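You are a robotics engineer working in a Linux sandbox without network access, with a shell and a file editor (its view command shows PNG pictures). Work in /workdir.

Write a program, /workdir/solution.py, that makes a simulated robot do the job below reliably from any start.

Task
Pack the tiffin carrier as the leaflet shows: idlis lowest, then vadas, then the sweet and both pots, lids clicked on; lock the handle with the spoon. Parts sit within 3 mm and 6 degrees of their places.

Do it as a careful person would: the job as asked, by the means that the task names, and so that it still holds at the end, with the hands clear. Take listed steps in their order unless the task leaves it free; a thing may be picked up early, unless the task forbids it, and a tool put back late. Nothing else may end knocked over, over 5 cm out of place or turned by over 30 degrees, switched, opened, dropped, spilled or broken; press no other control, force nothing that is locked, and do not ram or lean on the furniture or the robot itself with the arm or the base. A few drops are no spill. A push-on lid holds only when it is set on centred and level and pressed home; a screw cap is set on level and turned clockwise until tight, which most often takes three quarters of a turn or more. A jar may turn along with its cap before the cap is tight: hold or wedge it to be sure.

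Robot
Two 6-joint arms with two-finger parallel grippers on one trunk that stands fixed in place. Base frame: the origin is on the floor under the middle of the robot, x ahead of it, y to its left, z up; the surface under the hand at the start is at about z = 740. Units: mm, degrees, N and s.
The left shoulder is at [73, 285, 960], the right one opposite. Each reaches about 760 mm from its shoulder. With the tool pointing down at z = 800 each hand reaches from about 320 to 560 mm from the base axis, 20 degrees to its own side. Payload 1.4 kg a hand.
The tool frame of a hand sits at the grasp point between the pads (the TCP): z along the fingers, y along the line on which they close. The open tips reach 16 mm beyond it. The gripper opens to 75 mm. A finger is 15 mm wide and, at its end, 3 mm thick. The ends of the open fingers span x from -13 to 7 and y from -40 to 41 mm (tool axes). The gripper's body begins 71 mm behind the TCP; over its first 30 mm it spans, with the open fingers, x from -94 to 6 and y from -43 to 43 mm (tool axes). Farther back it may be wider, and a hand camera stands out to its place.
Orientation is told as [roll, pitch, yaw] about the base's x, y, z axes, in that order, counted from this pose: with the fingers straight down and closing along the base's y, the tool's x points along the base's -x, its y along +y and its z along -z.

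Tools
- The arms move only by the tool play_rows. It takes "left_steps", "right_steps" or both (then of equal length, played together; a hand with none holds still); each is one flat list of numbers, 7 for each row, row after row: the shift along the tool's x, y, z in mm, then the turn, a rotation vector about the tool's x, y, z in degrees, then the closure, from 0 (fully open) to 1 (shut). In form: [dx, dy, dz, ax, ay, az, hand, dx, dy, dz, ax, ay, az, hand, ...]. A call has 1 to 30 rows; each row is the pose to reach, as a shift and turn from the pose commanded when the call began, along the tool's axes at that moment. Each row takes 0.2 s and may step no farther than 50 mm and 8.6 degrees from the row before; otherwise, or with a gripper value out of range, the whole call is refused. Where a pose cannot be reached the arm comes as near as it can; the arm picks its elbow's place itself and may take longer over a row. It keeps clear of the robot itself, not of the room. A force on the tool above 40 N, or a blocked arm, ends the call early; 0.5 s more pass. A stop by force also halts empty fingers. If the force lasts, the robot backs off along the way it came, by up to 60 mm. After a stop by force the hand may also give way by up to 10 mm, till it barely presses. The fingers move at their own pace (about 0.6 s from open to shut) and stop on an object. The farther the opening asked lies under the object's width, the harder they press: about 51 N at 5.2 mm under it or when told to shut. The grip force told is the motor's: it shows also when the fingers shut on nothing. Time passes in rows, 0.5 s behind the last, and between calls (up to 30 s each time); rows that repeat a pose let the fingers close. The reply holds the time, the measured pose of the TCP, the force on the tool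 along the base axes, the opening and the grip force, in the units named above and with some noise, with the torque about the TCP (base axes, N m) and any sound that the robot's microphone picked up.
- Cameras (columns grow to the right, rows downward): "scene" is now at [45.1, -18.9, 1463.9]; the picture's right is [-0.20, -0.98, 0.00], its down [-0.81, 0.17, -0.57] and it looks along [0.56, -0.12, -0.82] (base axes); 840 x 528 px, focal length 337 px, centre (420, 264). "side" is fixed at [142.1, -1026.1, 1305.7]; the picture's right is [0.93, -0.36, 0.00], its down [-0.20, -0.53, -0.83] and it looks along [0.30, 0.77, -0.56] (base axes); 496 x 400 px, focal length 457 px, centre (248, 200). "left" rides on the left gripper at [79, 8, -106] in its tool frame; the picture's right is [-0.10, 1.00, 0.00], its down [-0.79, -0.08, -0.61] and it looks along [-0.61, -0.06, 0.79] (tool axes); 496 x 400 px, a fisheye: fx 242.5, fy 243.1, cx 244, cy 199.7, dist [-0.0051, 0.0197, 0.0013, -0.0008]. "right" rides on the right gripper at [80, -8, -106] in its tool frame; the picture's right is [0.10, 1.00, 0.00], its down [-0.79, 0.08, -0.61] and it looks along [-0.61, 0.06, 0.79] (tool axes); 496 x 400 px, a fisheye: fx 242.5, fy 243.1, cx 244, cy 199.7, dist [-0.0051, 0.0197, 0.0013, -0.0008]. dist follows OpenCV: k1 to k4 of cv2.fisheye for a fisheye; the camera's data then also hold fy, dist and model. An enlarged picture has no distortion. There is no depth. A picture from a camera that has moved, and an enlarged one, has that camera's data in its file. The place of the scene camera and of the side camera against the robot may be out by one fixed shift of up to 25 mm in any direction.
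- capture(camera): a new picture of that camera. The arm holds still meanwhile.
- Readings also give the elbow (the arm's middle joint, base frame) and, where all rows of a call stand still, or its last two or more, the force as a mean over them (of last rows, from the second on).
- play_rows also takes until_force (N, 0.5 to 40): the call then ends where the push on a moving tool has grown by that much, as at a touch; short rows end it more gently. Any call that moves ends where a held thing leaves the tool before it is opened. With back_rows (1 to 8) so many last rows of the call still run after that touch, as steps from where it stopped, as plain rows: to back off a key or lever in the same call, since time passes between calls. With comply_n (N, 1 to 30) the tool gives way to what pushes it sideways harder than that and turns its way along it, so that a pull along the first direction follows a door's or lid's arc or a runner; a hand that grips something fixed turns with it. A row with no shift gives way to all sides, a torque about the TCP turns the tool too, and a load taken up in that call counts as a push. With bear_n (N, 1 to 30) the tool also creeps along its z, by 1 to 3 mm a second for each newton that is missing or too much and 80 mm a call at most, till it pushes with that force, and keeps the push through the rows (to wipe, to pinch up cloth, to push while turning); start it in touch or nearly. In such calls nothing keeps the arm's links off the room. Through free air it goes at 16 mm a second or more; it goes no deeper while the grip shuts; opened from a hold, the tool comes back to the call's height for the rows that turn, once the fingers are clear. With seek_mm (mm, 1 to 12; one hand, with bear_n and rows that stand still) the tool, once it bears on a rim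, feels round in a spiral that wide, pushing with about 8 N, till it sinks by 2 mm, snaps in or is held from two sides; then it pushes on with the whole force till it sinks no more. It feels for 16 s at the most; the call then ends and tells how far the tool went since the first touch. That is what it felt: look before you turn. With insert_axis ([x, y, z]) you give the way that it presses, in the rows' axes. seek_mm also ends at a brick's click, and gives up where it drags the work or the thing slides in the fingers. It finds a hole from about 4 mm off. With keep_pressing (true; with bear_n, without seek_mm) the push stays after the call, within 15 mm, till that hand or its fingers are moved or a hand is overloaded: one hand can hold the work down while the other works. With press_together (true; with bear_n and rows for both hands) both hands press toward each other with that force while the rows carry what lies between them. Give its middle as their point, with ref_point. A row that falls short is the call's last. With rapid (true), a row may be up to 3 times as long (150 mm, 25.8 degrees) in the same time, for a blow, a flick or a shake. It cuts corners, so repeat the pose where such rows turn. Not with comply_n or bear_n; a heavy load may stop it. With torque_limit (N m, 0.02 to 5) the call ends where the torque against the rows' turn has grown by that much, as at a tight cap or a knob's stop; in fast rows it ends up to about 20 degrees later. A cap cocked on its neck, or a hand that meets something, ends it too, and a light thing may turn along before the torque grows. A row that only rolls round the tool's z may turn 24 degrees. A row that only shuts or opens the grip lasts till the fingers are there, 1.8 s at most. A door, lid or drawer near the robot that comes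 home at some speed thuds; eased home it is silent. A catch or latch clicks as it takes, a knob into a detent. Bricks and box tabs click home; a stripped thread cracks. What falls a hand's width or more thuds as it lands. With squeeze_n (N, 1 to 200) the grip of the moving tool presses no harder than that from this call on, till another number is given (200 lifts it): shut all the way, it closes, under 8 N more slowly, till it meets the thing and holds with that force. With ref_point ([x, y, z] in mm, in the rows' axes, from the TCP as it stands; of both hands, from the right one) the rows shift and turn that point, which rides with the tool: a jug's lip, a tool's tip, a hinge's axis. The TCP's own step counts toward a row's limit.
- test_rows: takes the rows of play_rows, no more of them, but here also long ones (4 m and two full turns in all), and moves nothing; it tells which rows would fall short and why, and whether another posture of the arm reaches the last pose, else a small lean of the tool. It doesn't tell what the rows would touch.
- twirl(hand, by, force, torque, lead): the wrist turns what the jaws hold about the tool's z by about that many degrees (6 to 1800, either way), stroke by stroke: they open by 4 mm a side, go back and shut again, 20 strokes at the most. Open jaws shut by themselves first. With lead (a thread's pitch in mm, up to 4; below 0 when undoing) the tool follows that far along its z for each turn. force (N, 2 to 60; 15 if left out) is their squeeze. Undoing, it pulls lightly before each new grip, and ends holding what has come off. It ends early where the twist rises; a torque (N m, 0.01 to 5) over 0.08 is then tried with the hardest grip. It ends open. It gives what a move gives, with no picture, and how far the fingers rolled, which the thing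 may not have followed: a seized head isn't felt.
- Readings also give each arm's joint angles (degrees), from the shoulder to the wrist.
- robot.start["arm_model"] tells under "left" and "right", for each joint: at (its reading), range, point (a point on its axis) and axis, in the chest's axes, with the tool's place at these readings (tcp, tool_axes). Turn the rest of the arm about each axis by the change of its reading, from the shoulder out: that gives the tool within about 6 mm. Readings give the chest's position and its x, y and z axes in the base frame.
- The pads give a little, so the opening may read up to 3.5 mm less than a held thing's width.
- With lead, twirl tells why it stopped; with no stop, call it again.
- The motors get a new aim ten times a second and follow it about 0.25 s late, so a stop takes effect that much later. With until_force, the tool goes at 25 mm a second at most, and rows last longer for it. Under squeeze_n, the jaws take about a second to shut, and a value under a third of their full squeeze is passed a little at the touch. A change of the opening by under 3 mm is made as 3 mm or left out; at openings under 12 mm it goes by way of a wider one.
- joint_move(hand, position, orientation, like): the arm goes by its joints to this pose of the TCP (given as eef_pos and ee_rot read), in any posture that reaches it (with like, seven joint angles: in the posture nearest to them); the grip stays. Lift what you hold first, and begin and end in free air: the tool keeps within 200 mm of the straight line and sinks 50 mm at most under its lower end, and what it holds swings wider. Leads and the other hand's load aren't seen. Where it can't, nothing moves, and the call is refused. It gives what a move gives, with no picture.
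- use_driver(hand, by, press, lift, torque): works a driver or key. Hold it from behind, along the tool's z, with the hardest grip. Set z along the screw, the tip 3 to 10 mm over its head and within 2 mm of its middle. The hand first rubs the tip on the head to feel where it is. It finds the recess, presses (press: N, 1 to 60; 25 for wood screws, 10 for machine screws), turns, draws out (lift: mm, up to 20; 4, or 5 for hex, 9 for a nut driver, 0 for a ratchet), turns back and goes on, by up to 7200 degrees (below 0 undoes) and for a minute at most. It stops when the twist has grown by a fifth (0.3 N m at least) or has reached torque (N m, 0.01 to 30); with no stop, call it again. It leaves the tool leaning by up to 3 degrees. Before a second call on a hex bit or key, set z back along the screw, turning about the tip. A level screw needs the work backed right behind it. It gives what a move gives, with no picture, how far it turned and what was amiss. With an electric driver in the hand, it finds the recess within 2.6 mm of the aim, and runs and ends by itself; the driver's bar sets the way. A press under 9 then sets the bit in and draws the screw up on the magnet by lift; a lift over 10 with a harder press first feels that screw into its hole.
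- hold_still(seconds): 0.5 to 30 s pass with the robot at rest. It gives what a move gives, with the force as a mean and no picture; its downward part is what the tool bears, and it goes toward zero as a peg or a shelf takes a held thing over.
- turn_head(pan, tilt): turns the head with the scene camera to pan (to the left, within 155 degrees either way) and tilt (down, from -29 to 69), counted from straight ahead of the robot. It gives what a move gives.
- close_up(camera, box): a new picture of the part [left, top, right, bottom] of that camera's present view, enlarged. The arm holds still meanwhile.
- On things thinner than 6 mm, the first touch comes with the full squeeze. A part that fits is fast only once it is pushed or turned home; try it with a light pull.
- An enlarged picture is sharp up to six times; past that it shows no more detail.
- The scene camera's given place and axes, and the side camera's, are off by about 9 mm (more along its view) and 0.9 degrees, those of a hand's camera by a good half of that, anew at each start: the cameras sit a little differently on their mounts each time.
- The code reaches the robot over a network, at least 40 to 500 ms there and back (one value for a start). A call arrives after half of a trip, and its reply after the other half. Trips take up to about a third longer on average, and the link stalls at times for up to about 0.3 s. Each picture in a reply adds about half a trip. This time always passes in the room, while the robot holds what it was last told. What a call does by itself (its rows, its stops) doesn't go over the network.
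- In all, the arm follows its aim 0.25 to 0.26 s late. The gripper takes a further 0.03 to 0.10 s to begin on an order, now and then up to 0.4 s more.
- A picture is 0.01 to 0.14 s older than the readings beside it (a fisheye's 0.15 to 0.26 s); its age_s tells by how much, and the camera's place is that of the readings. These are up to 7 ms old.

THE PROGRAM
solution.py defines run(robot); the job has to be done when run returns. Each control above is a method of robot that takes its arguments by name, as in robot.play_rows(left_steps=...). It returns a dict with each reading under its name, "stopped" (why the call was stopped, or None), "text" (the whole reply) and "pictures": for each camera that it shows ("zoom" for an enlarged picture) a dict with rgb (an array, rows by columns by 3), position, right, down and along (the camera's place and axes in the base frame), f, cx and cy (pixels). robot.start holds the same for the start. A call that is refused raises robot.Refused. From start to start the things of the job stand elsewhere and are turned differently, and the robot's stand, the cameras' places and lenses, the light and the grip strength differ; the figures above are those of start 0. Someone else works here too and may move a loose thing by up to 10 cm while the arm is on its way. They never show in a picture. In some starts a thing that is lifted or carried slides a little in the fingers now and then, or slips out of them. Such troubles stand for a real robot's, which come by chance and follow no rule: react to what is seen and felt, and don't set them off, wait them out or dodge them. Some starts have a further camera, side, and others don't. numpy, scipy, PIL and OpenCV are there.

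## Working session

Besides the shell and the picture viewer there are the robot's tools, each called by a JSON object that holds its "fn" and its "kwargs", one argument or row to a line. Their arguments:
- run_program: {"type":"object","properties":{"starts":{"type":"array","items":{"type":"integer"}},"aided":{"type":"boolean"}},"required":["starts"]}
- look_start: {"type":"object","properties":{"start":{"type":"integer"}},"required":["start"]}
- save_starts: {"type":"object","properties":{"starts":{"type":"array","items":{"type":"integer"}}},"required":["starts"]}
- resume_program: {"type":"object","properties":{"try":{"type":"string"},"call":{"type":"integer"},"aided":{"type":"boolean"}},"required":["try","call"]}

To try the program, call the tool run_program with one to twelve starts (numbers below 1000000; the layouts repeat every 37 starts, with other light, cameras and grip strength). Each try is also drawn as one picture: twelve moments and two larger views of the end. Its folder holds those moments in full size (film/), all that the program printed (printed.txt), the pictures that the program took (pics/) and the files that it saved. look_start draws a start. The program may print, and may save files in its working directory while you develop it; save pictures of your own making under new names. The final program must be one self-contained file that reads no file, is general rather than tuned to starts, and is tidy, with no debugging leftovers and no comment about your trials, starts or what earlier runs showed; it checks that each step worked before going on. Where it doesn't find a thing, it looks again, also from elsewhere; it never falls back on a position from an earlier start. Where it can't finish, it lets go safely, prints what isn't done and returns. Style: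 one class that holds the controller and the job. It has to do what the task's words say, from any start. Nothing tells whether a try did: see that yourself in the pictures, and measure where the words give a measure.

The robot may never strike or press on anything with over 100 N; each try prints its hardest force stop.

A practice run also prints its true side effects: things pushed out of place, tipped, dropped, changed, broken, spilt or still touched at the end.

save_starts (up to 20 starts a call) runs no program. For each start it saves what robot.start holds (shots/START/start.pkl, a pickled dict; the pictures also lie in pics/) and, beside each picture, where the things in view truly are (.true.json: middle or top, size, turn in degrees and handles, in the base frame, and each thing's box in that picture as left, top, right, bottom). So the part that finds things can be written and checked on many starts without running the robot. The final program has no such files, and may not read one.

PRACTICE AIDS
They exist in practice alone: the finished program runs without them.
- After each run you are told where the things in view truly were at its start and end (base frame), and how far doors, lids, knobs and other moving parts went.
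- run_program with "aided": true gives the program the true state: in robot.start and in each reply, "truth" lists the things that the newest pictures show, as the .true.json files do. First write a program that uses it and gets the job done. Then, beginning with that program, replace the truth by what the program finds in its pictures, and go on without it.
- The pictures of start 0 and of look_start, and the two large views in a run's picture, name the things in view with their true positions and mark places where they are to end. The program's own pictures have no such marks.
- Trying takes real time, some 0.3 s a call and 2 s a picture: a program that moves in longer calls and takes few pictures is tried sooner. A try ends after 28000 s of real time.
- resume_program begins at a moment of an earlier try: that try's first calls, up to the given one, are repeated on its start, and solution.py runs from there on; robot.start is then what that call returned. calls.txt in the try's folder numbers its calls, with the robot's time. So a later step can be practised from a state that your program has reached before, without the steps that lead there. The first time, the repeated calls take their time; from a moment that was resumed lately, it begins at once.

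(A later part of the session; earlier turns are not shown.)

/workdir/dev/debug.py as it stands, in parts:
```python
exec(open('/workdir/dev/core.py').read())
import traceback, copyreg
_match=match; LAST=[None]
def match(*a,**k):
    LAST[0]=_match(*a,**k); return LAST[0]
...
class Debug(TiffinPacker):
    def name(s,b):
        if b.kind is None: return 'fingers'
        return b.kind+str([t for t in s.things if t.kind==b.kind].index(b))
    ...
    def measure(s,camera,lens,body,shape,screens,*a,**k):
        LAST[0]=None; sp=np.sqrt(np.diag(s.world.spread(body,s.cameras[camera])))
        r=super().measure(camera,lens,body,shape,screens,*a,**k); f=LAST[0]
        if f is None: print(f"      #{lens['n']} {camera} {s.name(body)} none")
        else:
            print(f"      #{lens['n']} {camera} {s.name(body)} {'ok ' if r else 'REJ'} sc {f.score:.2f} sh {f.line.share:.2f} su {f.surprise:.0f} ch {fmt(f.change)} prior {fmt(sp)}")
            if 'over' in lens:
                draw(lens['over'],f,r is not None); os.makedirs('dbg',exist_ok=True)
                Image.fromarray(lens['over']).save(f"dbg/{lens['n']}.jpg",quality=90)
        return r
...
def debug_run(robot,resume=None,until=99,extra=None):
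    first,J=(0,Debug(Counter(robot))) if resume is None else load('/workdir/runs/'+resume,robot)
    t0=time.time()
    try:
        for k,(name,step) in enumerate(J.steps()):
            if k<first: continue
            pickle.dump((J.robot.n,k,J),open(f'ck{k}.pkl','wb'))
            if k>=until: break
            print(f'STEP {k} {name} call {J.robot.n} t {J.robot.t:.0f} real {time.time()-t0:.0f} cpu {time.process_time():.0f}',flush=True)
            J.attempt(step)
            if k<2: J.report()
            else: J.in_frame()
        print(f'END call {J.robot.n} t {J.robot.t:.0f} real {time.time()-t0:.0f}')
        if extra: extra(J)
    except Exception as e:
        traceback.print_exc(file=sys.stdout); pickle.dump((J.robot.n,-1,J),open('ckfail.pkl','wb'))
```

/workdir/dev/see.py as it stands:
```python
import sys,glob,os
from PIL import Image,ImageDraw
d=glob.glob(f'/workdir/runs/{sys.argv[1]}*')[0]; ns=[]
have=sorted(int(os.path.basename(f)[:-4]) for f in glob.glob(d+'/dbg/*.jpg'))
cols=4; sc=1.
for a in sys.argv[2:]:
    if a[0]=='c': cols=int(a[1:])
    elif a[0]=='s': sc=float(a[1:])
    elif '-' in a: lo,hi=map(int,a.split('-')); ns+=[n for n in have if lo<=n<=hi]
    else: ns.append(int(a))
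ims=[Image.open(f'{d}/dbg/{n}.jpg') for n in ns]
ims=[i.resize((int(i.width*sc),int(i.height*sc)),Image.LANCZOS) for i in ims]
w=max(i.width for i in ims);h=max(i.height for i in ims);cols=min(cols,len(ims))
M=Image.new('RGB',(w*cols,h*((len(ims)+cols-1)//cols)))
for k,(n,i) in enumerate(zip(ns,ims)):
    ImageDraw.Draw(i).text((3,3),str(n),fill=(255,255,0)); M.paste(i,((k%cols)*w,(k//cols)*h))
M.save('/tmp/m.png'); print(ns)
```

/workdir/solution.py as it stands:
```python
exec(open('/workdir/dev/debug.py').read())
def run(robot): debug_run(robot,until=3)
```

{"fn": "run_program", "kwargs": {
  "starts": [0],
  "aided": true
}}

```text
start 0: the program ran to its end; ended at 205 s after 105 calls; force stops 0; side effects: none; picture: runs/014_start0/film.png
truly, at the start (base frame, mm): tiffin frame middle [496.0, -198.0, 833.0], turned 89.0 degrees; tiffin tin middle [595.0, -13.0, 766.0], turned -27.0 degrees; tiffin tin middle [592.0, -367.0, 766.0], turned 97.0 degrees; tiffin tin middle [566.0, 191.0, 766.0], turned -54.0 degrees; idli middle [366.0, 153.0, 755.0], turned -85.0 degrees; vada middle [288.0, 146.0, 754.0], turned -85.0 degrees; idli middle [372.0, 75.0, 755.0], turned -85.0 degrees; vada middle [294.0, 69.0, 754.0], turned -85.0 degrees; idli middle [378.0, -3.0, 755.0], turned -85.0 degrees; vada middle [301.0, -9.0, 754.0], turned -85.0 degrees; chutney pot middle [264.0, -421.0, 755.0], turned -159.0 degrees; chutney pot middle [476.0, -341.0, 755.0], turned 57.0 degrees; laddoo sweet middle [379.0, -215.0, 758.0], turned -168.0 degrees; tiffin lid middle [652.0, -545.0, 752.0], turned 178.0 degrees; carrying handle middle [407.0, -504.0, 765.0], turned 135.0 degrees; tiffin spoon middle [298.0, -566.0, 754.0], turned -90.0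 degrees
truly, at the end (base frame, mm): tiffin frame middle [382.0, -161.0, 833.0], turned 59.0 degrees; tiffin tin middle [595.0, -13.0, 766.0], turned -27.0 degrees; tiffin tin middle [592.0, -367.0, 766.0], turned 97.0 degrees; tiffin tin middle [566.0, 191.0, 766.0], turned -54.0 degrees; idli middle [366.0, 153.0, 755.0], turned -85.0 degrees; vada middle [288.0, 146.0, 754.0], turned -85.0 degrees; idli middle [372.0, 75.0, 755.0], turned -85.0 degrees; vada middle [294.0, 69.0, 754.0], turned -85.0 degrees; idli middle [378.0, -3.0, 755.0], turned -85.0 degrees; vada middle [301.0, -9.0, 754.0], turned -85.0 degrees; chutney pot middle [264.0, -421.0, 755.0], turned -159.0 degrees; chutney pot middle [476.0, -341.0, 755.0], turned 57.0 degrees; laddoo sweet middle [282.0, -262.0, 758.0], turned -139.0 degrees; tiffin lid middle [652.0, -545.0, 752.0], turned 178.0 degrees; carrying handle middle [407.0, -504.0, 765.0], turned 135.0 degrees; tiffin spoon middle [298.0, -566.0, 754.0], turned -90.0 degrees

      #60 travel right to [15 330 -154 5 26 0] miss 3.6
      #61 gap right 64 {} -> 64.0 F 0.0
      #62 right laddoo0 ok  sc 0.62 sh 0.86 su 3 ch [-2.0 2.7 0.7 0.2 0.1 0.1] prior [3.5 1.7 1.7 0.3 0.3 2.6]
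      #63 right laddoo0 ok  sc 0.55 sh 0.95 su 0 ch [-0.0 -0.0 -0.0 -0.0 0.0 -0.1] prior [1.5 0.2 1.3 0.2 0.3 2.5]
      #65 settle right 2.3>1.5 in 1 off [-1.4 0.1 -0.2] F [0.7 -0.8 -0.4]
      #66 right laddoo0 ok  sc 0.54 sh 0.97 su 3 ch [-0.3 0.8 0.0 0.0 0.0 0.0] prior [1.8 0.5 1.4 0.2 0.3 2.3]
      #68 settle right 1.7>0.7 in 1 off [0.5 0.1 0.5] F [0.4 -0.2 0.8]
      #69 gap right 0 {'squeeze_n': 3.5} -> 45.8 F 3.2
      #71 right laddoo0 ok  sc 0.46 sh 0.91 su 1 ch [-1.0 0.2 -0.9 -0.1 0.3 0.7] prior [2.1 1.1 1.4 1.5 1.5 2.7]
  #71 taken True in hand off [-0.7 0.6 -0.2 -0.1 0.4 0.9]
      #72 travel right to [10 221 -157 39 26 0] miss 2.4
      #73 right laddoo0 REJ sc 0.32 sh 0.98 su 0 ch [-0.2 0.0 -0.0 0.1 0.3 0.5] prior [1.8 0.4 1.0 1.0 1.1 2.6]
      #73 right laddoo0 REJ sc 0.42 sh 1.00 su 1 ch [-0.8 0.6 2.0 1.8 2.6 0.3] prior [5.3 5.0 3.2 4.1 4.1 5.6]
      #76 gap right 62 {} -> 61.8 F 0.1
      #79 right laddoo0 ok  sc 0.64 sh 0.88 su 2 ch [-1.3 -1.8 1.3 -0.1 -0.1 -0.4] prior [5.7 5.5 2.3 0.3 0.3 6.0]
  #79 TAKE frame0 right tilt 15 side 0 room 39/39 at [497 -196 740]
      #80 travel right to [6 434 5 -7 15 -0] miss 1.1
      #81 gap right 42 {} -> 42.8 F 0.0
      #82 right frame0 ok  sc 0.78 sh 0.94 su 1 ch [0.9 1.3 1.2 0.3 -0.1 0.0] prior [2.1 2.4 1.6 0.3 0.2 0.4]
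      #83 right frame0 ok  sc 0.81 sh 0.95 su 0 ch [0.1 -0.0 0.0 0.0 -0.0 -0.0] prior [0.3 0.3 0.5 0.1 0.1 0.3]
      #85 right frame0 ok  sc 0.77 sh 0.96 su 0 ch [0.3 0.3 0.1 0.1 -0.0 -0.0] prior [0.8 1.4 0.8 0.2 0.1 0.3]
      #88 settle right 2.3>0.7 in 2 off [0.2 -0.4 0.6] F [0.6 0.2 -0.5]
      #89 gap right 0 {'squeeze_n': 40.0} -> 2.8 F 46.2
      #91 right frame0 ok  sc 0.83 sh 0.92 su 1 ch [1.2 -0.6 -0.4 0.2 -0.3 -0.6] prior [1.2 1.5 0.9 1.5 1.5 1.5]
  #91 taken True in hand off [0.8 1.2 2.9 0.6 -0.2 -0.4]
      #92 travel right to [17 300 -22 -48 14 0] miss 8.7
      #93 right frame0 ok  sc 0.82 sh 0.90 su 0 ch [0.0 -0.0 0.0 0.0 -0.0 -0.0] prior [0.3 0.3 0.3 0.3 0.2 0.7]
      #100 settle right 5.6>1.5 in 6 off [0.2 -0.7 1.2] F [-0.6 -0.1 -2.3]
      #102 gap right 19 {} -> 18.6 F 0.0
      #105 right frame0 ok  sc 0.82 sh 0.92 su 1 ch [-1.3 0.8 0.9 0.1 0.2 0.2] prior [2.6 2.5 1.5 0.3 0.3 2.1]
   TRUE in frame: frame[0.0 -0.0 93.0]y0t0
END call 105 t 204 real 257
```

```bash
cd /workdir; grep -v "scene" runs/014_start0/printed.txt | head -120 | cut -c1-150
```

```text
STEP 0 finding the parts call 0 t 0 real 0 cpu 3
      #2 travel left to [70 243 55 0 15 0] miss 2.0
      #3 travel right to [-85 243 55 0 15 0] miss 1.5
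      leaflet0 [729.6 -214.8 740.0] 4 
      tray0 [330.8 79.4 740.0] 5 
      pot0 [474.7 -338.3 740.0] -0 [-1.4 2.7 -1.0]
      pot1 [262.0 -421.2 740.0] -0 [-2.0 -0.2 -1.0]
      vada0 [288.9 72.2 744.0] -0 [-5.1 3.2 -1.5]
      vada1 [296.0 -6.1 744.0] 0 [-5.0 2.9 -1.5]
      idli0 [373.9 0.9 744.0] 0 [-4.1 3.9 -1.3]
      vada2 [281.9 150.5 744.0] 0 [-6.1 4.5 -1.5]
      idli1 [366.8 79.1 744.0] -0 [-5.2 4.1 -1.3]
      idli2 [359.9 157.3 744.0] 0 [-6.1 4.3 -1.3]
      spoon0 [297.0 -567.2 750.9] 90 [-1.0 -1.2 -0.6] yaw 0.0
      tin0 [561.3 196.9 740.0] -54 [-4.7 5.9 -1.0] yaw 0.1
      lid0 [652.9 -542.2 740.0] 0 [0.9 2.8 -0.5]
      laddoo0 [376.8 -212.6 740.0] 0 [-2.2 2.4 -4.5]
      cap0 [345.7 -343.2 740.0] 0 
      tin1 [591.9 -7.8 740.0] -27 [-3.1 5.2 -1.0] yaw 0.4
      cap1 [250.2 -138.1 740.0] 0 
      tin2 [591.3 -364.1 740.0] -83 [-0.7 2.9 -1.0] yaw 0.4
      handle0 [406.6 -503.2 740.0] 136 [-0.4 0.8 -0.5] yaw 0.6
      frame0 [493.4 -194.5 740.1] 89 [-2.6 3.5 0.1] yaw -0.3
      rest0 [297.0 -550.2 739.9] 90 
      left offsets [0.0 0.0 0.0 0.0 0.0 0.0] shoulder [0.0 0.0 0.0 0.0 0.0 0.0] cam [0.0 -0.0 -0.0 -0.0 -0.0 -0.0]
      right offsets [0.0 0.0 0.0 0.0 0.0 0.0] shoulder [0.0 0.0 0.0 0.0 0.0 0.0] cam [-0.0 -0.0 0.0 -0.0 0.0 -0.0]
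STEP 1 checking the hands call 25 t 14 real 66 cpu 19
      #27 travel left to [-20 364 35 0 8 0] miss 1.5
      #28 gap left 18 {} -> 18.4 F 0.1
      #29 left fingers ok  sc 0.75 sh 0.98 su 2 ch [3.7 -3.7 1.0 0.4 0.0 0.3] prior [6.1 6.1 6.0 0.5 0.4 0.4]
      #30 left tin0 ok  sc 0.91 sh 0.92 su 3 ch [-4.2 -0.9 -0.5 -1.3 1.6 1.5] prior [33.1 27.1 27.0 2.8 3.7 2.4]
      #30 left tin1 ok  sc 0.86 sh 0.48 su 4 ch [2.0 1.2 -2.2 0.3 -0.6 -0.2] prior [2.7 2.0 3.4 0.7 0.8 0.8]
      #30 left cap1 ok  sc 0.77 sh 0.78 su 3 ch [1.5 -2.1 -1.3 0.3 -0.1 0.5] prior [1.3 1.7 3.7 0.4 0.6 2.8]
      #30 left vada0 ok  sc 0.94 sh 0.71 su 0 ch [0.5 0.3 -0.5 -0.2 -0.0 -0.1] prior [0.8 0.8 1.3 0.5 0.4 2.7]
      #30 left vada1 ok  sc 0.92 sh 0.65 su 0 ch [0.1 0.0 -0.1 -0.0 0.0 -0.1] prior [0.4 0.6 1.0 0.4 0.4 2.7]
      #30 left idli0 ok  sc 0.97 sh 0.61 su 0 ch [-0.1 -0.1 0.3 -0.0 -0.0 -0.1] prior [0.4 0.5 0.9 0.3 0.4 2.7]
      #30 left vada2 ok  sc 0.94 sh 0.54 su 0 ch [-0.0 0.1 -0.0 -0.0 -0.0 -0.0] prior [0.5 0.5 1.2 0.3 0.4 2.7]
      #30 left idli1 ok  sc 0.98 sh 0.80 su 0 ch [0.2 -0.0 -0.1 0.0 0.0 -0.0] prior [0.4 0.4 0.9 0.3 0.4 2.7]
      #30 left idli2 ok  sc 0.98 sh 1.00 su 0 ch [0.1 -0.0 -0.1 -0.0 0.0 -0.0] prior [0.4 0.4 1.0 0.3 0.4 2.7]
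      #31 travel left to [-20 400 35 60 20 0] miss 1.1
      #32 gap left 45 {} -> 45.4 F 0.1
      #33 left fingers ok  sc 0.90 sh 1.00 su 0 ch [0.4 0.0 -0.7 0.0 -0.0 -0.0] prior [0.8 0.2 1.6 0.2 0.3 0.3]
      #34 left tin0 ok  sc 0.91 sh 1.00 su 3 ch [0.6 3.2 1.7 0.3 -0.2 0.2] prior [3.2 2.5 2.0 0.4 0.5 0.4]
      #34 left tin1 ok  sc 0.76 sh 1.00 su 0 ch [-0.1 0.1 -0.1 0.0 0.0 -0.1] prior [1.0 0.8 1.4 0.2 0.3 0.3]
      #34 left laddoo0 none
      #34 left cap1 none
      #34 left frame0 none
      #34 left vada0 none
      #34 left vada1 none
      #34 left idli0 none
      #34 left vada2 none
      #34 left idli1 none
      #34 left idli2 ok  sc 0.98 sh 0.26 su 1 ch [-0.3 0.5 0.6 0.0 0.0 -0.1] prior [0.6 0.5 1.2 0.3 0.4 2.6]
      #36 travel left to [-20 355 35 -60 5 0] miss 1.4
      #37 gap left 72 {} -> 72.4 F 0.1
      #38 left fingers ok  sc 0.88 sh 1.00 su 0 ch [0.1 0.0 -0.2 0.0 -0.0 -0.0] prior [0.3 0.1 0.7 0.1 0.2 0.2]
      #39 left tin0 ok  sc 0.92 sh 0.97 su 2 ch [-1.4 -1.9 -0.9 -0.2 0.3 -0.1] prior [3.2 2.6 2.1 0.4 0.4 0.3]
      #39 left tin1 ok  sc 0.96 sh 0.36 su 0 ch [-0.2 -0.1 -0.4 0.1 0.0 -0.1] prior [1.0 0.6 1.3 0.3 0.2 0.3]
      #39 left vada0 ok  sc 0.91 sh 0.89 su 1 ch [-0.4 -0.1 0.9 -0.0 0.1 0.0] prior [0.6 0.8 1.2 0.3 0.3 2.6]
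      #39 left vada1 ok  sc 0.87 sh 0.60 su 2 ch [-0.5 0.3 0.5 0.0 0.0 0.1] prior [0.4 0.6 0.8 0.3 0.3 2.6]
      #39 left idli0 ok  sc 0.87 sh 0.82 su 3 ch [0.0 -0.2 0.3 0.0 0.0 0.0] prior [0.4 0.5 0.8 0.3 0.3 2.7]
      #39 left vada2 ok  sc 0.92 sh 1.00 su 1 ch [0.1 -0.2 -0.2 -0.0 -0.0 0.0] prior [0.3 0.4 0.9 0.3 0.3 2.6]
      #39 left idli1 ok  sc 0.91 sh 0.75 su 5 ch [-0.3 -0.1 0.4 0.1 -0.0 0.0] prior [0.3 0.4 0.7 0.3 0.3 2.7]
      #39 left idli2 ok  sc 0.97 sh 0.81 su 2 ch [-0.2 -0.2 0.3 0.0 -0.0 0.0] prior [0.3 0.3 0.8 0.3 0.3 2.5]
      #40 travel left to [-10 430 35 0 30 20] miss 2.1
      #41 left tin0 ok  sc 0.90 sh 1.00 su 2 ch [2.5 0.9 1.5 0.1 -0.3 0.1] prior [3.5 2.3 2.0 0.3 0.4 0.4]
      #41 left tin1 ok  sc 0.69 sh 1.00 su 1 ch [0.2 0.2 0.1 -0.0 -0.0 -0.0] prior [1.1 0.7 1.1 0.2 0.2 0.3]
      #41 left cap1 none
      #41 left vada0 none
      #41 left vada1 none
      #41 left idli0 none
      #41 left vada2 none
      #41 left idli1 none
      #41 left idli2 none
      #43 travel left to [71 248 55 -3 17 -0] miss 2.4
      #45 travel right to [10 364 35 0 8 0] miss 1.5
      #46 gap right 18 {} -> 18.0 F 0.2
      #47 right fingers ok  sc 0.91 sh 1.00 su 3 ch [-0.3 -1.7 -6.6 0.6 0.0 0.0] prior [6.1 6.1 6.0 0.4 0.4 0.4]
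      #48 right tin1 ok  sc 0.80 sh 0.93 su 3 ch [4.6 6.1 14.5 0.8 -2.4 1.2] prior [31.8 24.5 32.4 2.9 3.6 2.4]
      #48 right tin2 ok  sc 0.90 sh 1.00 su 4 ch [-2.8 1.5 -4.0 0.3 0.1 -0.3] prior [2.6 5.8 5.9 0.6 0.7 0.9]
      #48 right laddoo0 ok  sc 0.98 sh 0.67 su 1 ch [-0.4 1.4 0.6 -0.3 0.1 -0.3] prior [0.9 1.3 1.9 0.3 0.4 2.8]
      #48 right cap0 ok  sc 0.95 sh 0.77 su 7 ch [1.4 0.4 -3.4 0.0 -0.6 0.0] prior [0.6 0.5 1.9 0.2 0.4 2.7]
      #48 right cap1 ok  sc 0.94 sh 0.39 su 2 ch [-0.2 0.3 1.3 0.0 0.2 0.2] prior [0.4 0.4 1.5 0.2 0.3 2.7]
      #48 right frame0 ok  sc 0.69 sh 0.86 su 2 ch [-0.2 -0.0 0.3 -0.0 -0.2 0.3] prior [0.4 0.4 0.6 0.2 0.2 0.6]
      #48 right handle0 ok  sc 0.73 sh 1.00 su 4 ch [0.2 -0.5 -1.0 -0.1 -0.0 0.1] prior [0.6 0.4 0.9 0.2 0.2 0.2]
      #48 right pot0 ok  sc 0.90 sh 1.00 su 8 ch [-0.3 -0.1 0.1 -0.0 -0.1 0.0] prior [0.4 0.3 0.5 0.2 0.2 2.8]
      #48 right pot1 none
      #48 right vada0 ok  sc 0.92 sh 0.57 su 2 ch [-0.4 -0.2 -0.2 0.0 -0.0 0.0] prior [0.5 0.5 0.9 0.3 0.3 2.6]
      #48 right vada1 ok  sc 0.93 sh 0.57 su 1 ch [-0.1 -0.1 -0.2 0.0 -0.0 -0.0] prior [0.3 0.4 0.7 0.3 0.3 2.6]
      #48 right idli0 ok  sc 0.98 sh 0.59 su 0 ch [-0.1 -0.1 -0.1 0.0 -0.0 -0.0] prior [0.3 0.4 0.6 0.3 0.3 2.6]
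      #48 right idli1 ok  sc 0.97 sh 0.54 su 4 ch [-0.3 0.1 0.8 0.0 -0.0 0.1] prior [0.3 0.4 0.6 0.3 0.3 2.6]
      #48 right spoon0 none
      #49 travel right to [10 400 35 60 20 0] miss 1.6
      #50 gap right 45 {} -> 45.2 F 0.1
      #51 right fingers ok  sc 0.94 sh 1.00 su 1 ch [-0.5 0.0 0.8 0.0 0.1 0.0] prior [0.7 0.1 1.4 0.2 0.3 0.3]
      #52 right lid0 none
      #52 right tin1 ok  sc 0.83 sh 0.66 su 2 ch [1.1 -0.7 -0.4 -0.1 -0.1 -0.1] prior [3.2 2.3 2.3 0.3 0.4 0.3]
      #52 right tin2 ok  sc 0.96 sh 0.40 su 2 ch [-0.7 -1.2 -1.2 -0.1 0.2 -0.1] prior [0.9 1.4 1.4 0.2 0.2 0.3]
      #52 right laddoo0 ok  sc 0.85 sh 0.94 su 2 ch [-0.7 -0.1 0.9 -0.1 0.1 0.1] prior [0.6 0.6 0.9 0.2 0.2 2.8]
      #52 right cap0 none
      #52 right cap1 ok  sc 0.85 sh 1.00 su 2 ch [-0.2 -0.3 -0.2 -0.0 -0.0 0.1] prior [0.4 0.5 0.8 0.2 0.2 2.6]
      #52 right frame0 ok  sc 0.70 sh 0.95 su 1 ch [-0.2 -0.2 -0.0 0.0 -0.0 0.4] prior [0.4 0.3 0.5 0.1 0.1 0.5]
      #52 right handle0 none
      #52 right pot0 none
      #52 right pot1 none
      #52 right vada1 ok  sc 0.94 sh 1.00 su 1 ch [0.1 -0.0 -0.4 -0.0 -0.0 0.0] prior [0.4 0.4 0.6 0.3 0.3 2.6]
      #52 right idli0 ok  sc 0.97 sh 0.92 su 0 ch [0.1 0.0 -0.0 0.0 -0.0 0.0] prior [0.3 0.4 0.5 0.3 0.3 2.6]
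      #52 right spoon0 none
      #54 travel right to [10 355 35 -60 5 0] miss 2.5
      #55 gap right 72 {} -> 72.0 F 0.1
      #56 right fingers ok  sc 0.90 sh 1.00 su 0 ch [0.2 -0.0 -0.3 0.0 0.0 0.0] prior [0.3 0.1 0.6 0.1 0.2 0.2]
      #57 right tin1 ok  sc 0.85 sh 1.00 su 2 ch [2.1 -1.0 0.1 -0.1 -0.2 -0.0] prior [3.2 2.5 2.6 0.4 0.4 0.3]
      #57 right tin2 ok  sc 0.83 sh 0.80 su 2 ch [0.4 -1.3 0.8 -0.1 0.0 -0.1] prior [0.6 1.4 1.4 0.2 0.2 0.3]
      #57 right laddoo0 ok  sc 0.98 sh 0.70 su 1 ch [0.4 0.1 -0.4 -0.0 -0.0 -0.0] prior [0.5 0.4 0.7 0.2 0.2 2.7]
      #57 right cap0 ok  sc 0.93 sh 1.00 su 2 ch [0.3 -0.3 -0.0 0.0 0.0 0.0] prior [0.4 0.4 0.7 0.2 0.2 2.6]
      #57 right cap1 none
      #57 right frame0 ok  sc 0.73 sh 0.85 su 1 ch [0.1 0.1 0.1 0.0 0.0 -0.0] prior [0.3 0.3 0.5 0.1 0.1 0.3]
      #57 right handle0 ok  sc 0.82 sh 0.52 su 4 ch [0.0 -0.3 -0.8 -0.1 -0.0 0.0] prior [0.5 0.4 0.6 0.1 0.2 0.2]
      #57 right pot0 ok  sc 0.80 sh 1.00 su 9 ch [-0.2 -0.0 0.1 -0.0 -0.0 0.0] prior [0.3 0.3 0.5 0.1 0.2 2.7]
      #57 right pot1 ok  sc 0.88 sh 1.00 su 12 ch [0.2 0.1 -0.4 -0.0 -0.0 0.1] prior [0.3 0.5 0.7 0.1 0.2 2.7]
```

```bash
cd /workdir; python dev/see.py 014 30-59 s0.8 c4
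```

```text
[30, 33, 34, 38, 39, 41, 47, 48, 51, 52, 56, 57, 59]
```

View /tmp/m.png

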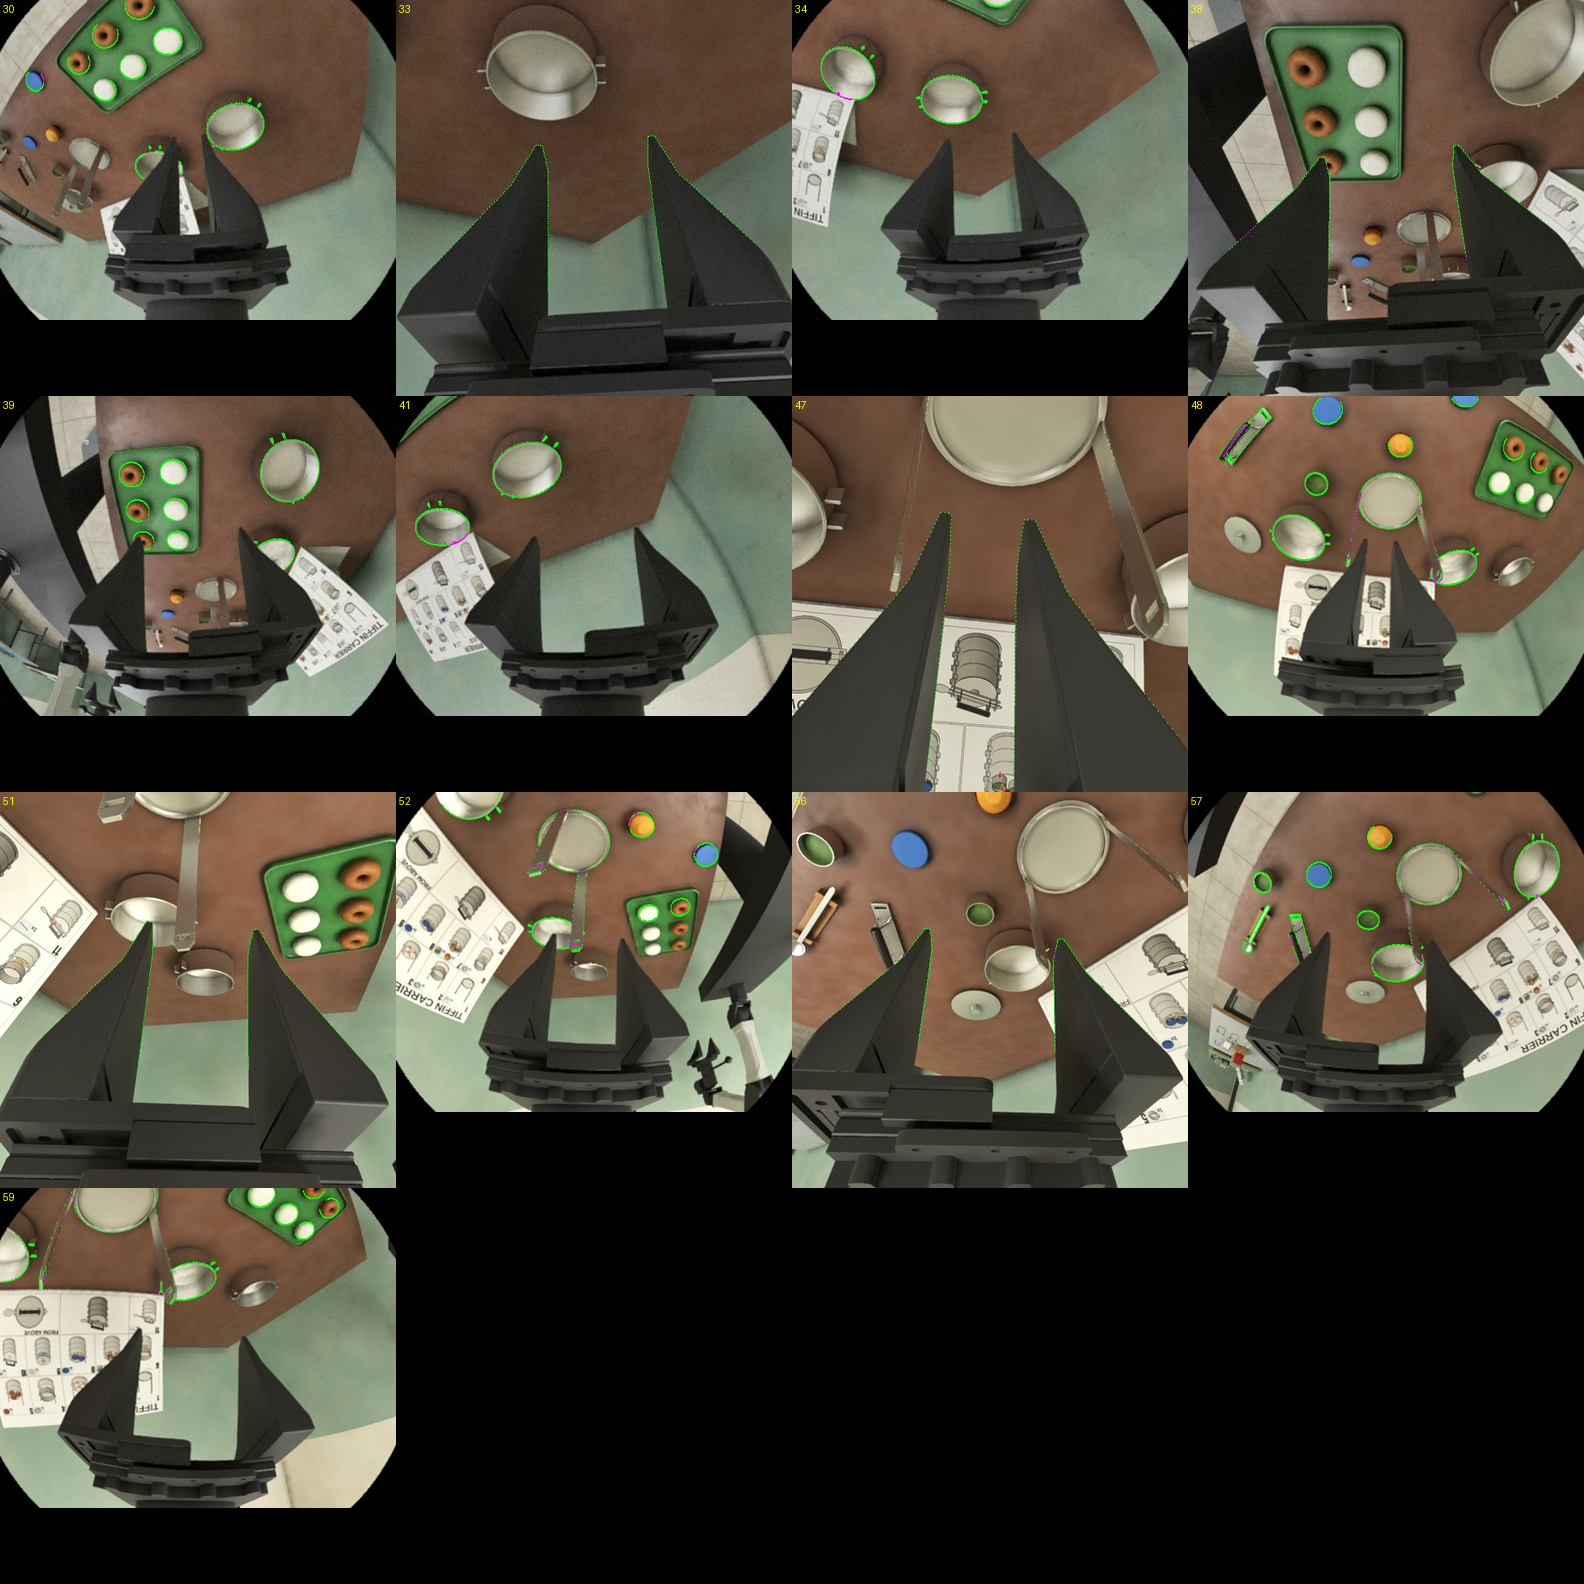

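```bash
cd /workdir; python - <<'EOF'
p='/workdir/dev/debug.py'; s=open(p).read()
s=s.replace("import traceback, copyreg","""import traceback, builtins
_log=[None]
def print(*a,**k):
    if _log[0] is None: builtins.print(*a,**k)
    else: k.pop('file',None); k['flush']=True; builtins.print(*a,file=_log[0],**k)""")
s=s.replace("    first,J=(0","    _log[0]=open('log.txt','w')\n    first,J=(0")
s=s.replace("traceback.print_exc(file=sys.stdout);","print(traceback.format_exc()); builtins.print('FAILED',repr(e));")
s=s.replace("""        if f is None: print(f"      #{lens['n']} {camera} {s.name(body)} none")\n        else:""","        if f is not None:")
s=s.replace('''print(f"      #{lens['n']} {camera} {s.name(body)} {'ok ' if r else 'REJ'} sc''','''print(f"      ~{lens['n']} {camera[0]} {s.name(body)} {'ok ' if r else 'REJ'} sc''')
open(p,'w').write(s)
EOF
cat > dev/go.py <<'EOF'
# usage: go.py [RUN K] [until=N] [extra=code file]
import sys,pickle,glob
a=[x for x in sys.argv[1:] if '=' not in x]; kw=dict(x.split('=') for x in sys.argv[1:] if '=' in x)
res=None
if a:
    d=glob.glob(f'/workdir/runs/{a[0]}*')[0].split('/')[-1]; res=f'{d}/ck{a[1]}.pkl'
    import re
    for l in open(f'/workdir/runs/{d}/log.txt'):
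        m=re.match(r'(STEP %s .*call|END call) (\d+)'%a[1],l)
        if m: print('resume',d,'call',m.group(2)); break
ex=open('/workdir/dev/'+kw['extra']).read() if 'extra' in kw else 'extra=None'
open('/workdir/solution.py','w').write(f"exec(open('/workdir/dev/debug.py').read())\n{ex}\ndef run(robot): debug_run(robot,{res!r},{kw.get('until',99)},extra)\n")
EOF
cp runs/014_start0/printed.txt runs/014_start0/log.txt; python dev/go.py 014 3 until=7; tail -3 runs/014_start0/calls.txt | cut -c1-200; grep -A24 "#59" runs/014_start0/printed.txt | tail -23 | cut -c1-150
```

```text
resume 014_start0 call 105
103 202.2 s play_rows
104 204.3 s play_rows
105 204.5 s close_up
      #61 gap right 64 {} -> 64.0 F 0.0
      #62 right laddoo0 ok  sc 0.62 sh 0.86 su 3 ch [-2.0 2.7 0.7 0.2 0.1 0.1] prior [3.5 1.7 1.7 0.3 0.3 2.6]
      #63 right laddoo0 ok  sc 0.55 sh 0.95 su 0 ch [-0.0 -0.0 -0.0 -0.0 0.0 -0.1] prior [1.5 0.2 1.3 0.2 0.3 2.5]
      #65 settle right 2.3>1.5 in 1 off [-1.4 0.1 -0.2] F [0.7 -0.8 -0.4]
      #66 right laddoo0 ok  sc 0.54 sh 0.97 su 3 ch [-0.3 0.8 0.0 0.0 0.0 0.0] prior [1.8 0.5 1.4 0.2 0.3 2.3]
      #68 settle right 1.7>0.7 in 1 off [0.5 0.1 0.5] F [0.4 -0.2 0.8]
      #69 gap right 0 {'squeeze_n': 3.5} -> 45.8 F 3.2
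      #71 right laddoo0 ok  sc 0.46 sh 0.91 su 1 ch [-1.0 0.2 -0.9 -0.1 0.3 0.7] prior [2.1 1.1 1.4 1.5 1.5 2.7]
  #71 taken True in hand off [-0.7 0.6 -0.2 -0.1 0.4 0.9]
      #72 travel right to [10 221 -157 39 26 0] miss 2.4
      #73 right laddoo0 REJ sc 0.32 sh 0.98 su 0 ch [-0.2 0.0 -0.0 0.1 0.3 0.5] prior [1.8 0.4 1.0 1.0 1.1 2.6]
      #73 right laddoo0 REJ sc 0.42 sh 1.00 su 1 ch [-0.8 0.6 2.0 1.8 2.6 0.3] prior [5.3 5.0 3.2 4.1 4.1 5.6]
      #76 gap right 62 {} -> 61.8 F 0.1
      #79 right laddoo0 ok  sc 0.64 sh 0.88 su 2 ch [-1.3 -1.8 1.3 -0.1 -0.1 -0.4] prior [5.7 5.5 2.3 0.3 0.3 6.0]
  #79 TAKE frame0 right tilt 15 side 0 room 39/39 at [497 -196 740]
      #80 travel right to [6 434 5 -7 15 -0] miss 1.1
      #81 gap right 42 {} -> 42.8 F 0.0
      #82 right frame0 ok  sc 0.78 sh 0.94 su 1 ch [0.9 1.3 1.2 0.3 -0.1 0.0] prior [2.1 2.4 1.6 0.3 0.2 0.4]
      #83 right frame0 ok  sc 0.81 sh 0.95 su 0 ch [0.1 -0.0 0.0 0.0 -0.0 -0.0] prior [0.3 0.3 0.5 0.1 0.1 0.3]
      #85 right frame0 ok  sc 0.77 sh 0.96 su 0 ch [0.3 0.3 0.1 0.1 -0.0 -0.0] prior [0.8 1.4 0.8 0.2 0.1 0.3]
      #88 settle right 2.3>0.7 in 2 off [0.2 -0.4 0.6] F [0.6 0.2 -0.5]
      #89 gap right 0 {'squeeze_n': 40.0} -> 2.8 F 46.2
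      #91 right frame0 ok  sc 0.83 sh 0.92 su 1 ch [1.2 -0.6 -0.4 0.2 -0.3 -0.6] prior [1.2 1.5 0.9 1.5 1.5 1.5]
```

{"fn": "resume_program", "kwargs": {
  "try": "014_start0",
  "call": 105,
  "aided": true
}}

```text
start 0: the program ran to its end; ended at 351 s after 113 calls; force stops 0; side effects: tiffin idli2 is still touched; picture: runs/015_start0/film.png
truly, at the start (base frame, mm): tiffin frame middle [496.0, -198.0, 833.0], turned 89.0 degrees; tiffin tin middle [595.0, -13.0, 766.0], turned -27.0 degrees; tiffin tin middle [592.0, -367.0, 766.0], turned 97.0 degrees; tiffin tin middle [566.0, 191.0, 766.0], turned -54.0 degrees; idli middle [366.0, 153.0, 755.0], turned -85.0 degrees; vada middle [288.0, 146.0, 754.0], turned -85.0 degrees; idli middle [372.0, 75.0, 755.0], turned -85.0 degrees; vada middle [294.0, 69.0, 754.0], turned -85.0 degrees; idli middle [378.0, -3.0, 755.0], turned -85.0 degrees; vada middle [301.0, -9.0, 754.0], turned -85.0 degrees; chutney pot middle [264.0, -421.0, 755.0], turned -159.0 degrees; chutney pot middle [476.0, -341.0, 755.0], turned 57.0 degrees; laddoo sweet middle [379.0, -215.0, 758.0], turned -168.0 degrees; tiffin lid middle [652.0, -545.0, 752.0], turned 178.0 degrees; carrying handle middle [407.0, -504.0, 765.0], turned 135.0 degrees; tiffin spoon middle [298.0, -566.0, 754.0], turned -90.0 degrees
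truly, at the end (base frame, mm): tiffin frame middle [379.0, -169.0, 833.0], turned 59.0 degrees; tiffin tin middle [379.0, -169.0, 770.0], turned 59.0 degrees; tiffin tin middle [592.0, -367.0, 766.0], turned 97.0 degrees; tiffin tin middle [566.0, 191.0, 766.0], turned -54.0 degrees; idli middle [366.0, 153.0, 755.0], turned -85.0 degrees; vada middle [288.0, 146.0, 754.0], turned -85.0 degrees; idli middle [372.0, 75.0, 755.0], turned -85.0 degrees; vada middle [294.0, 69.0, 754.0], turned -85.0 degrees; idli middle [375.0, 0.0, 777.0], turned -85.0 degrees; vada middle [301.0, -9.0, 754.0], turned -85.0 degrees; chutney pot middle [264.0, -421.0, 755.0], turned -159.0 degrees; chutney pot middle [476.0, -341.0, 755.0], turned 57.0 degrees; laddoo sweet middle [282.0, -262.0, 758.0], turned -139.0 degrees; tiffin lid middle [652.0, -545.0, 752.0], turned 178.0 degrees; carrying handle middle [407.0, -504.0, 765.0], turned 135.0 degrees; tiffin spoon middle [298.0, -566.0, 754.0], turned -90.0 degrees
FAILED Trouble('no clear way for the left arm')
```

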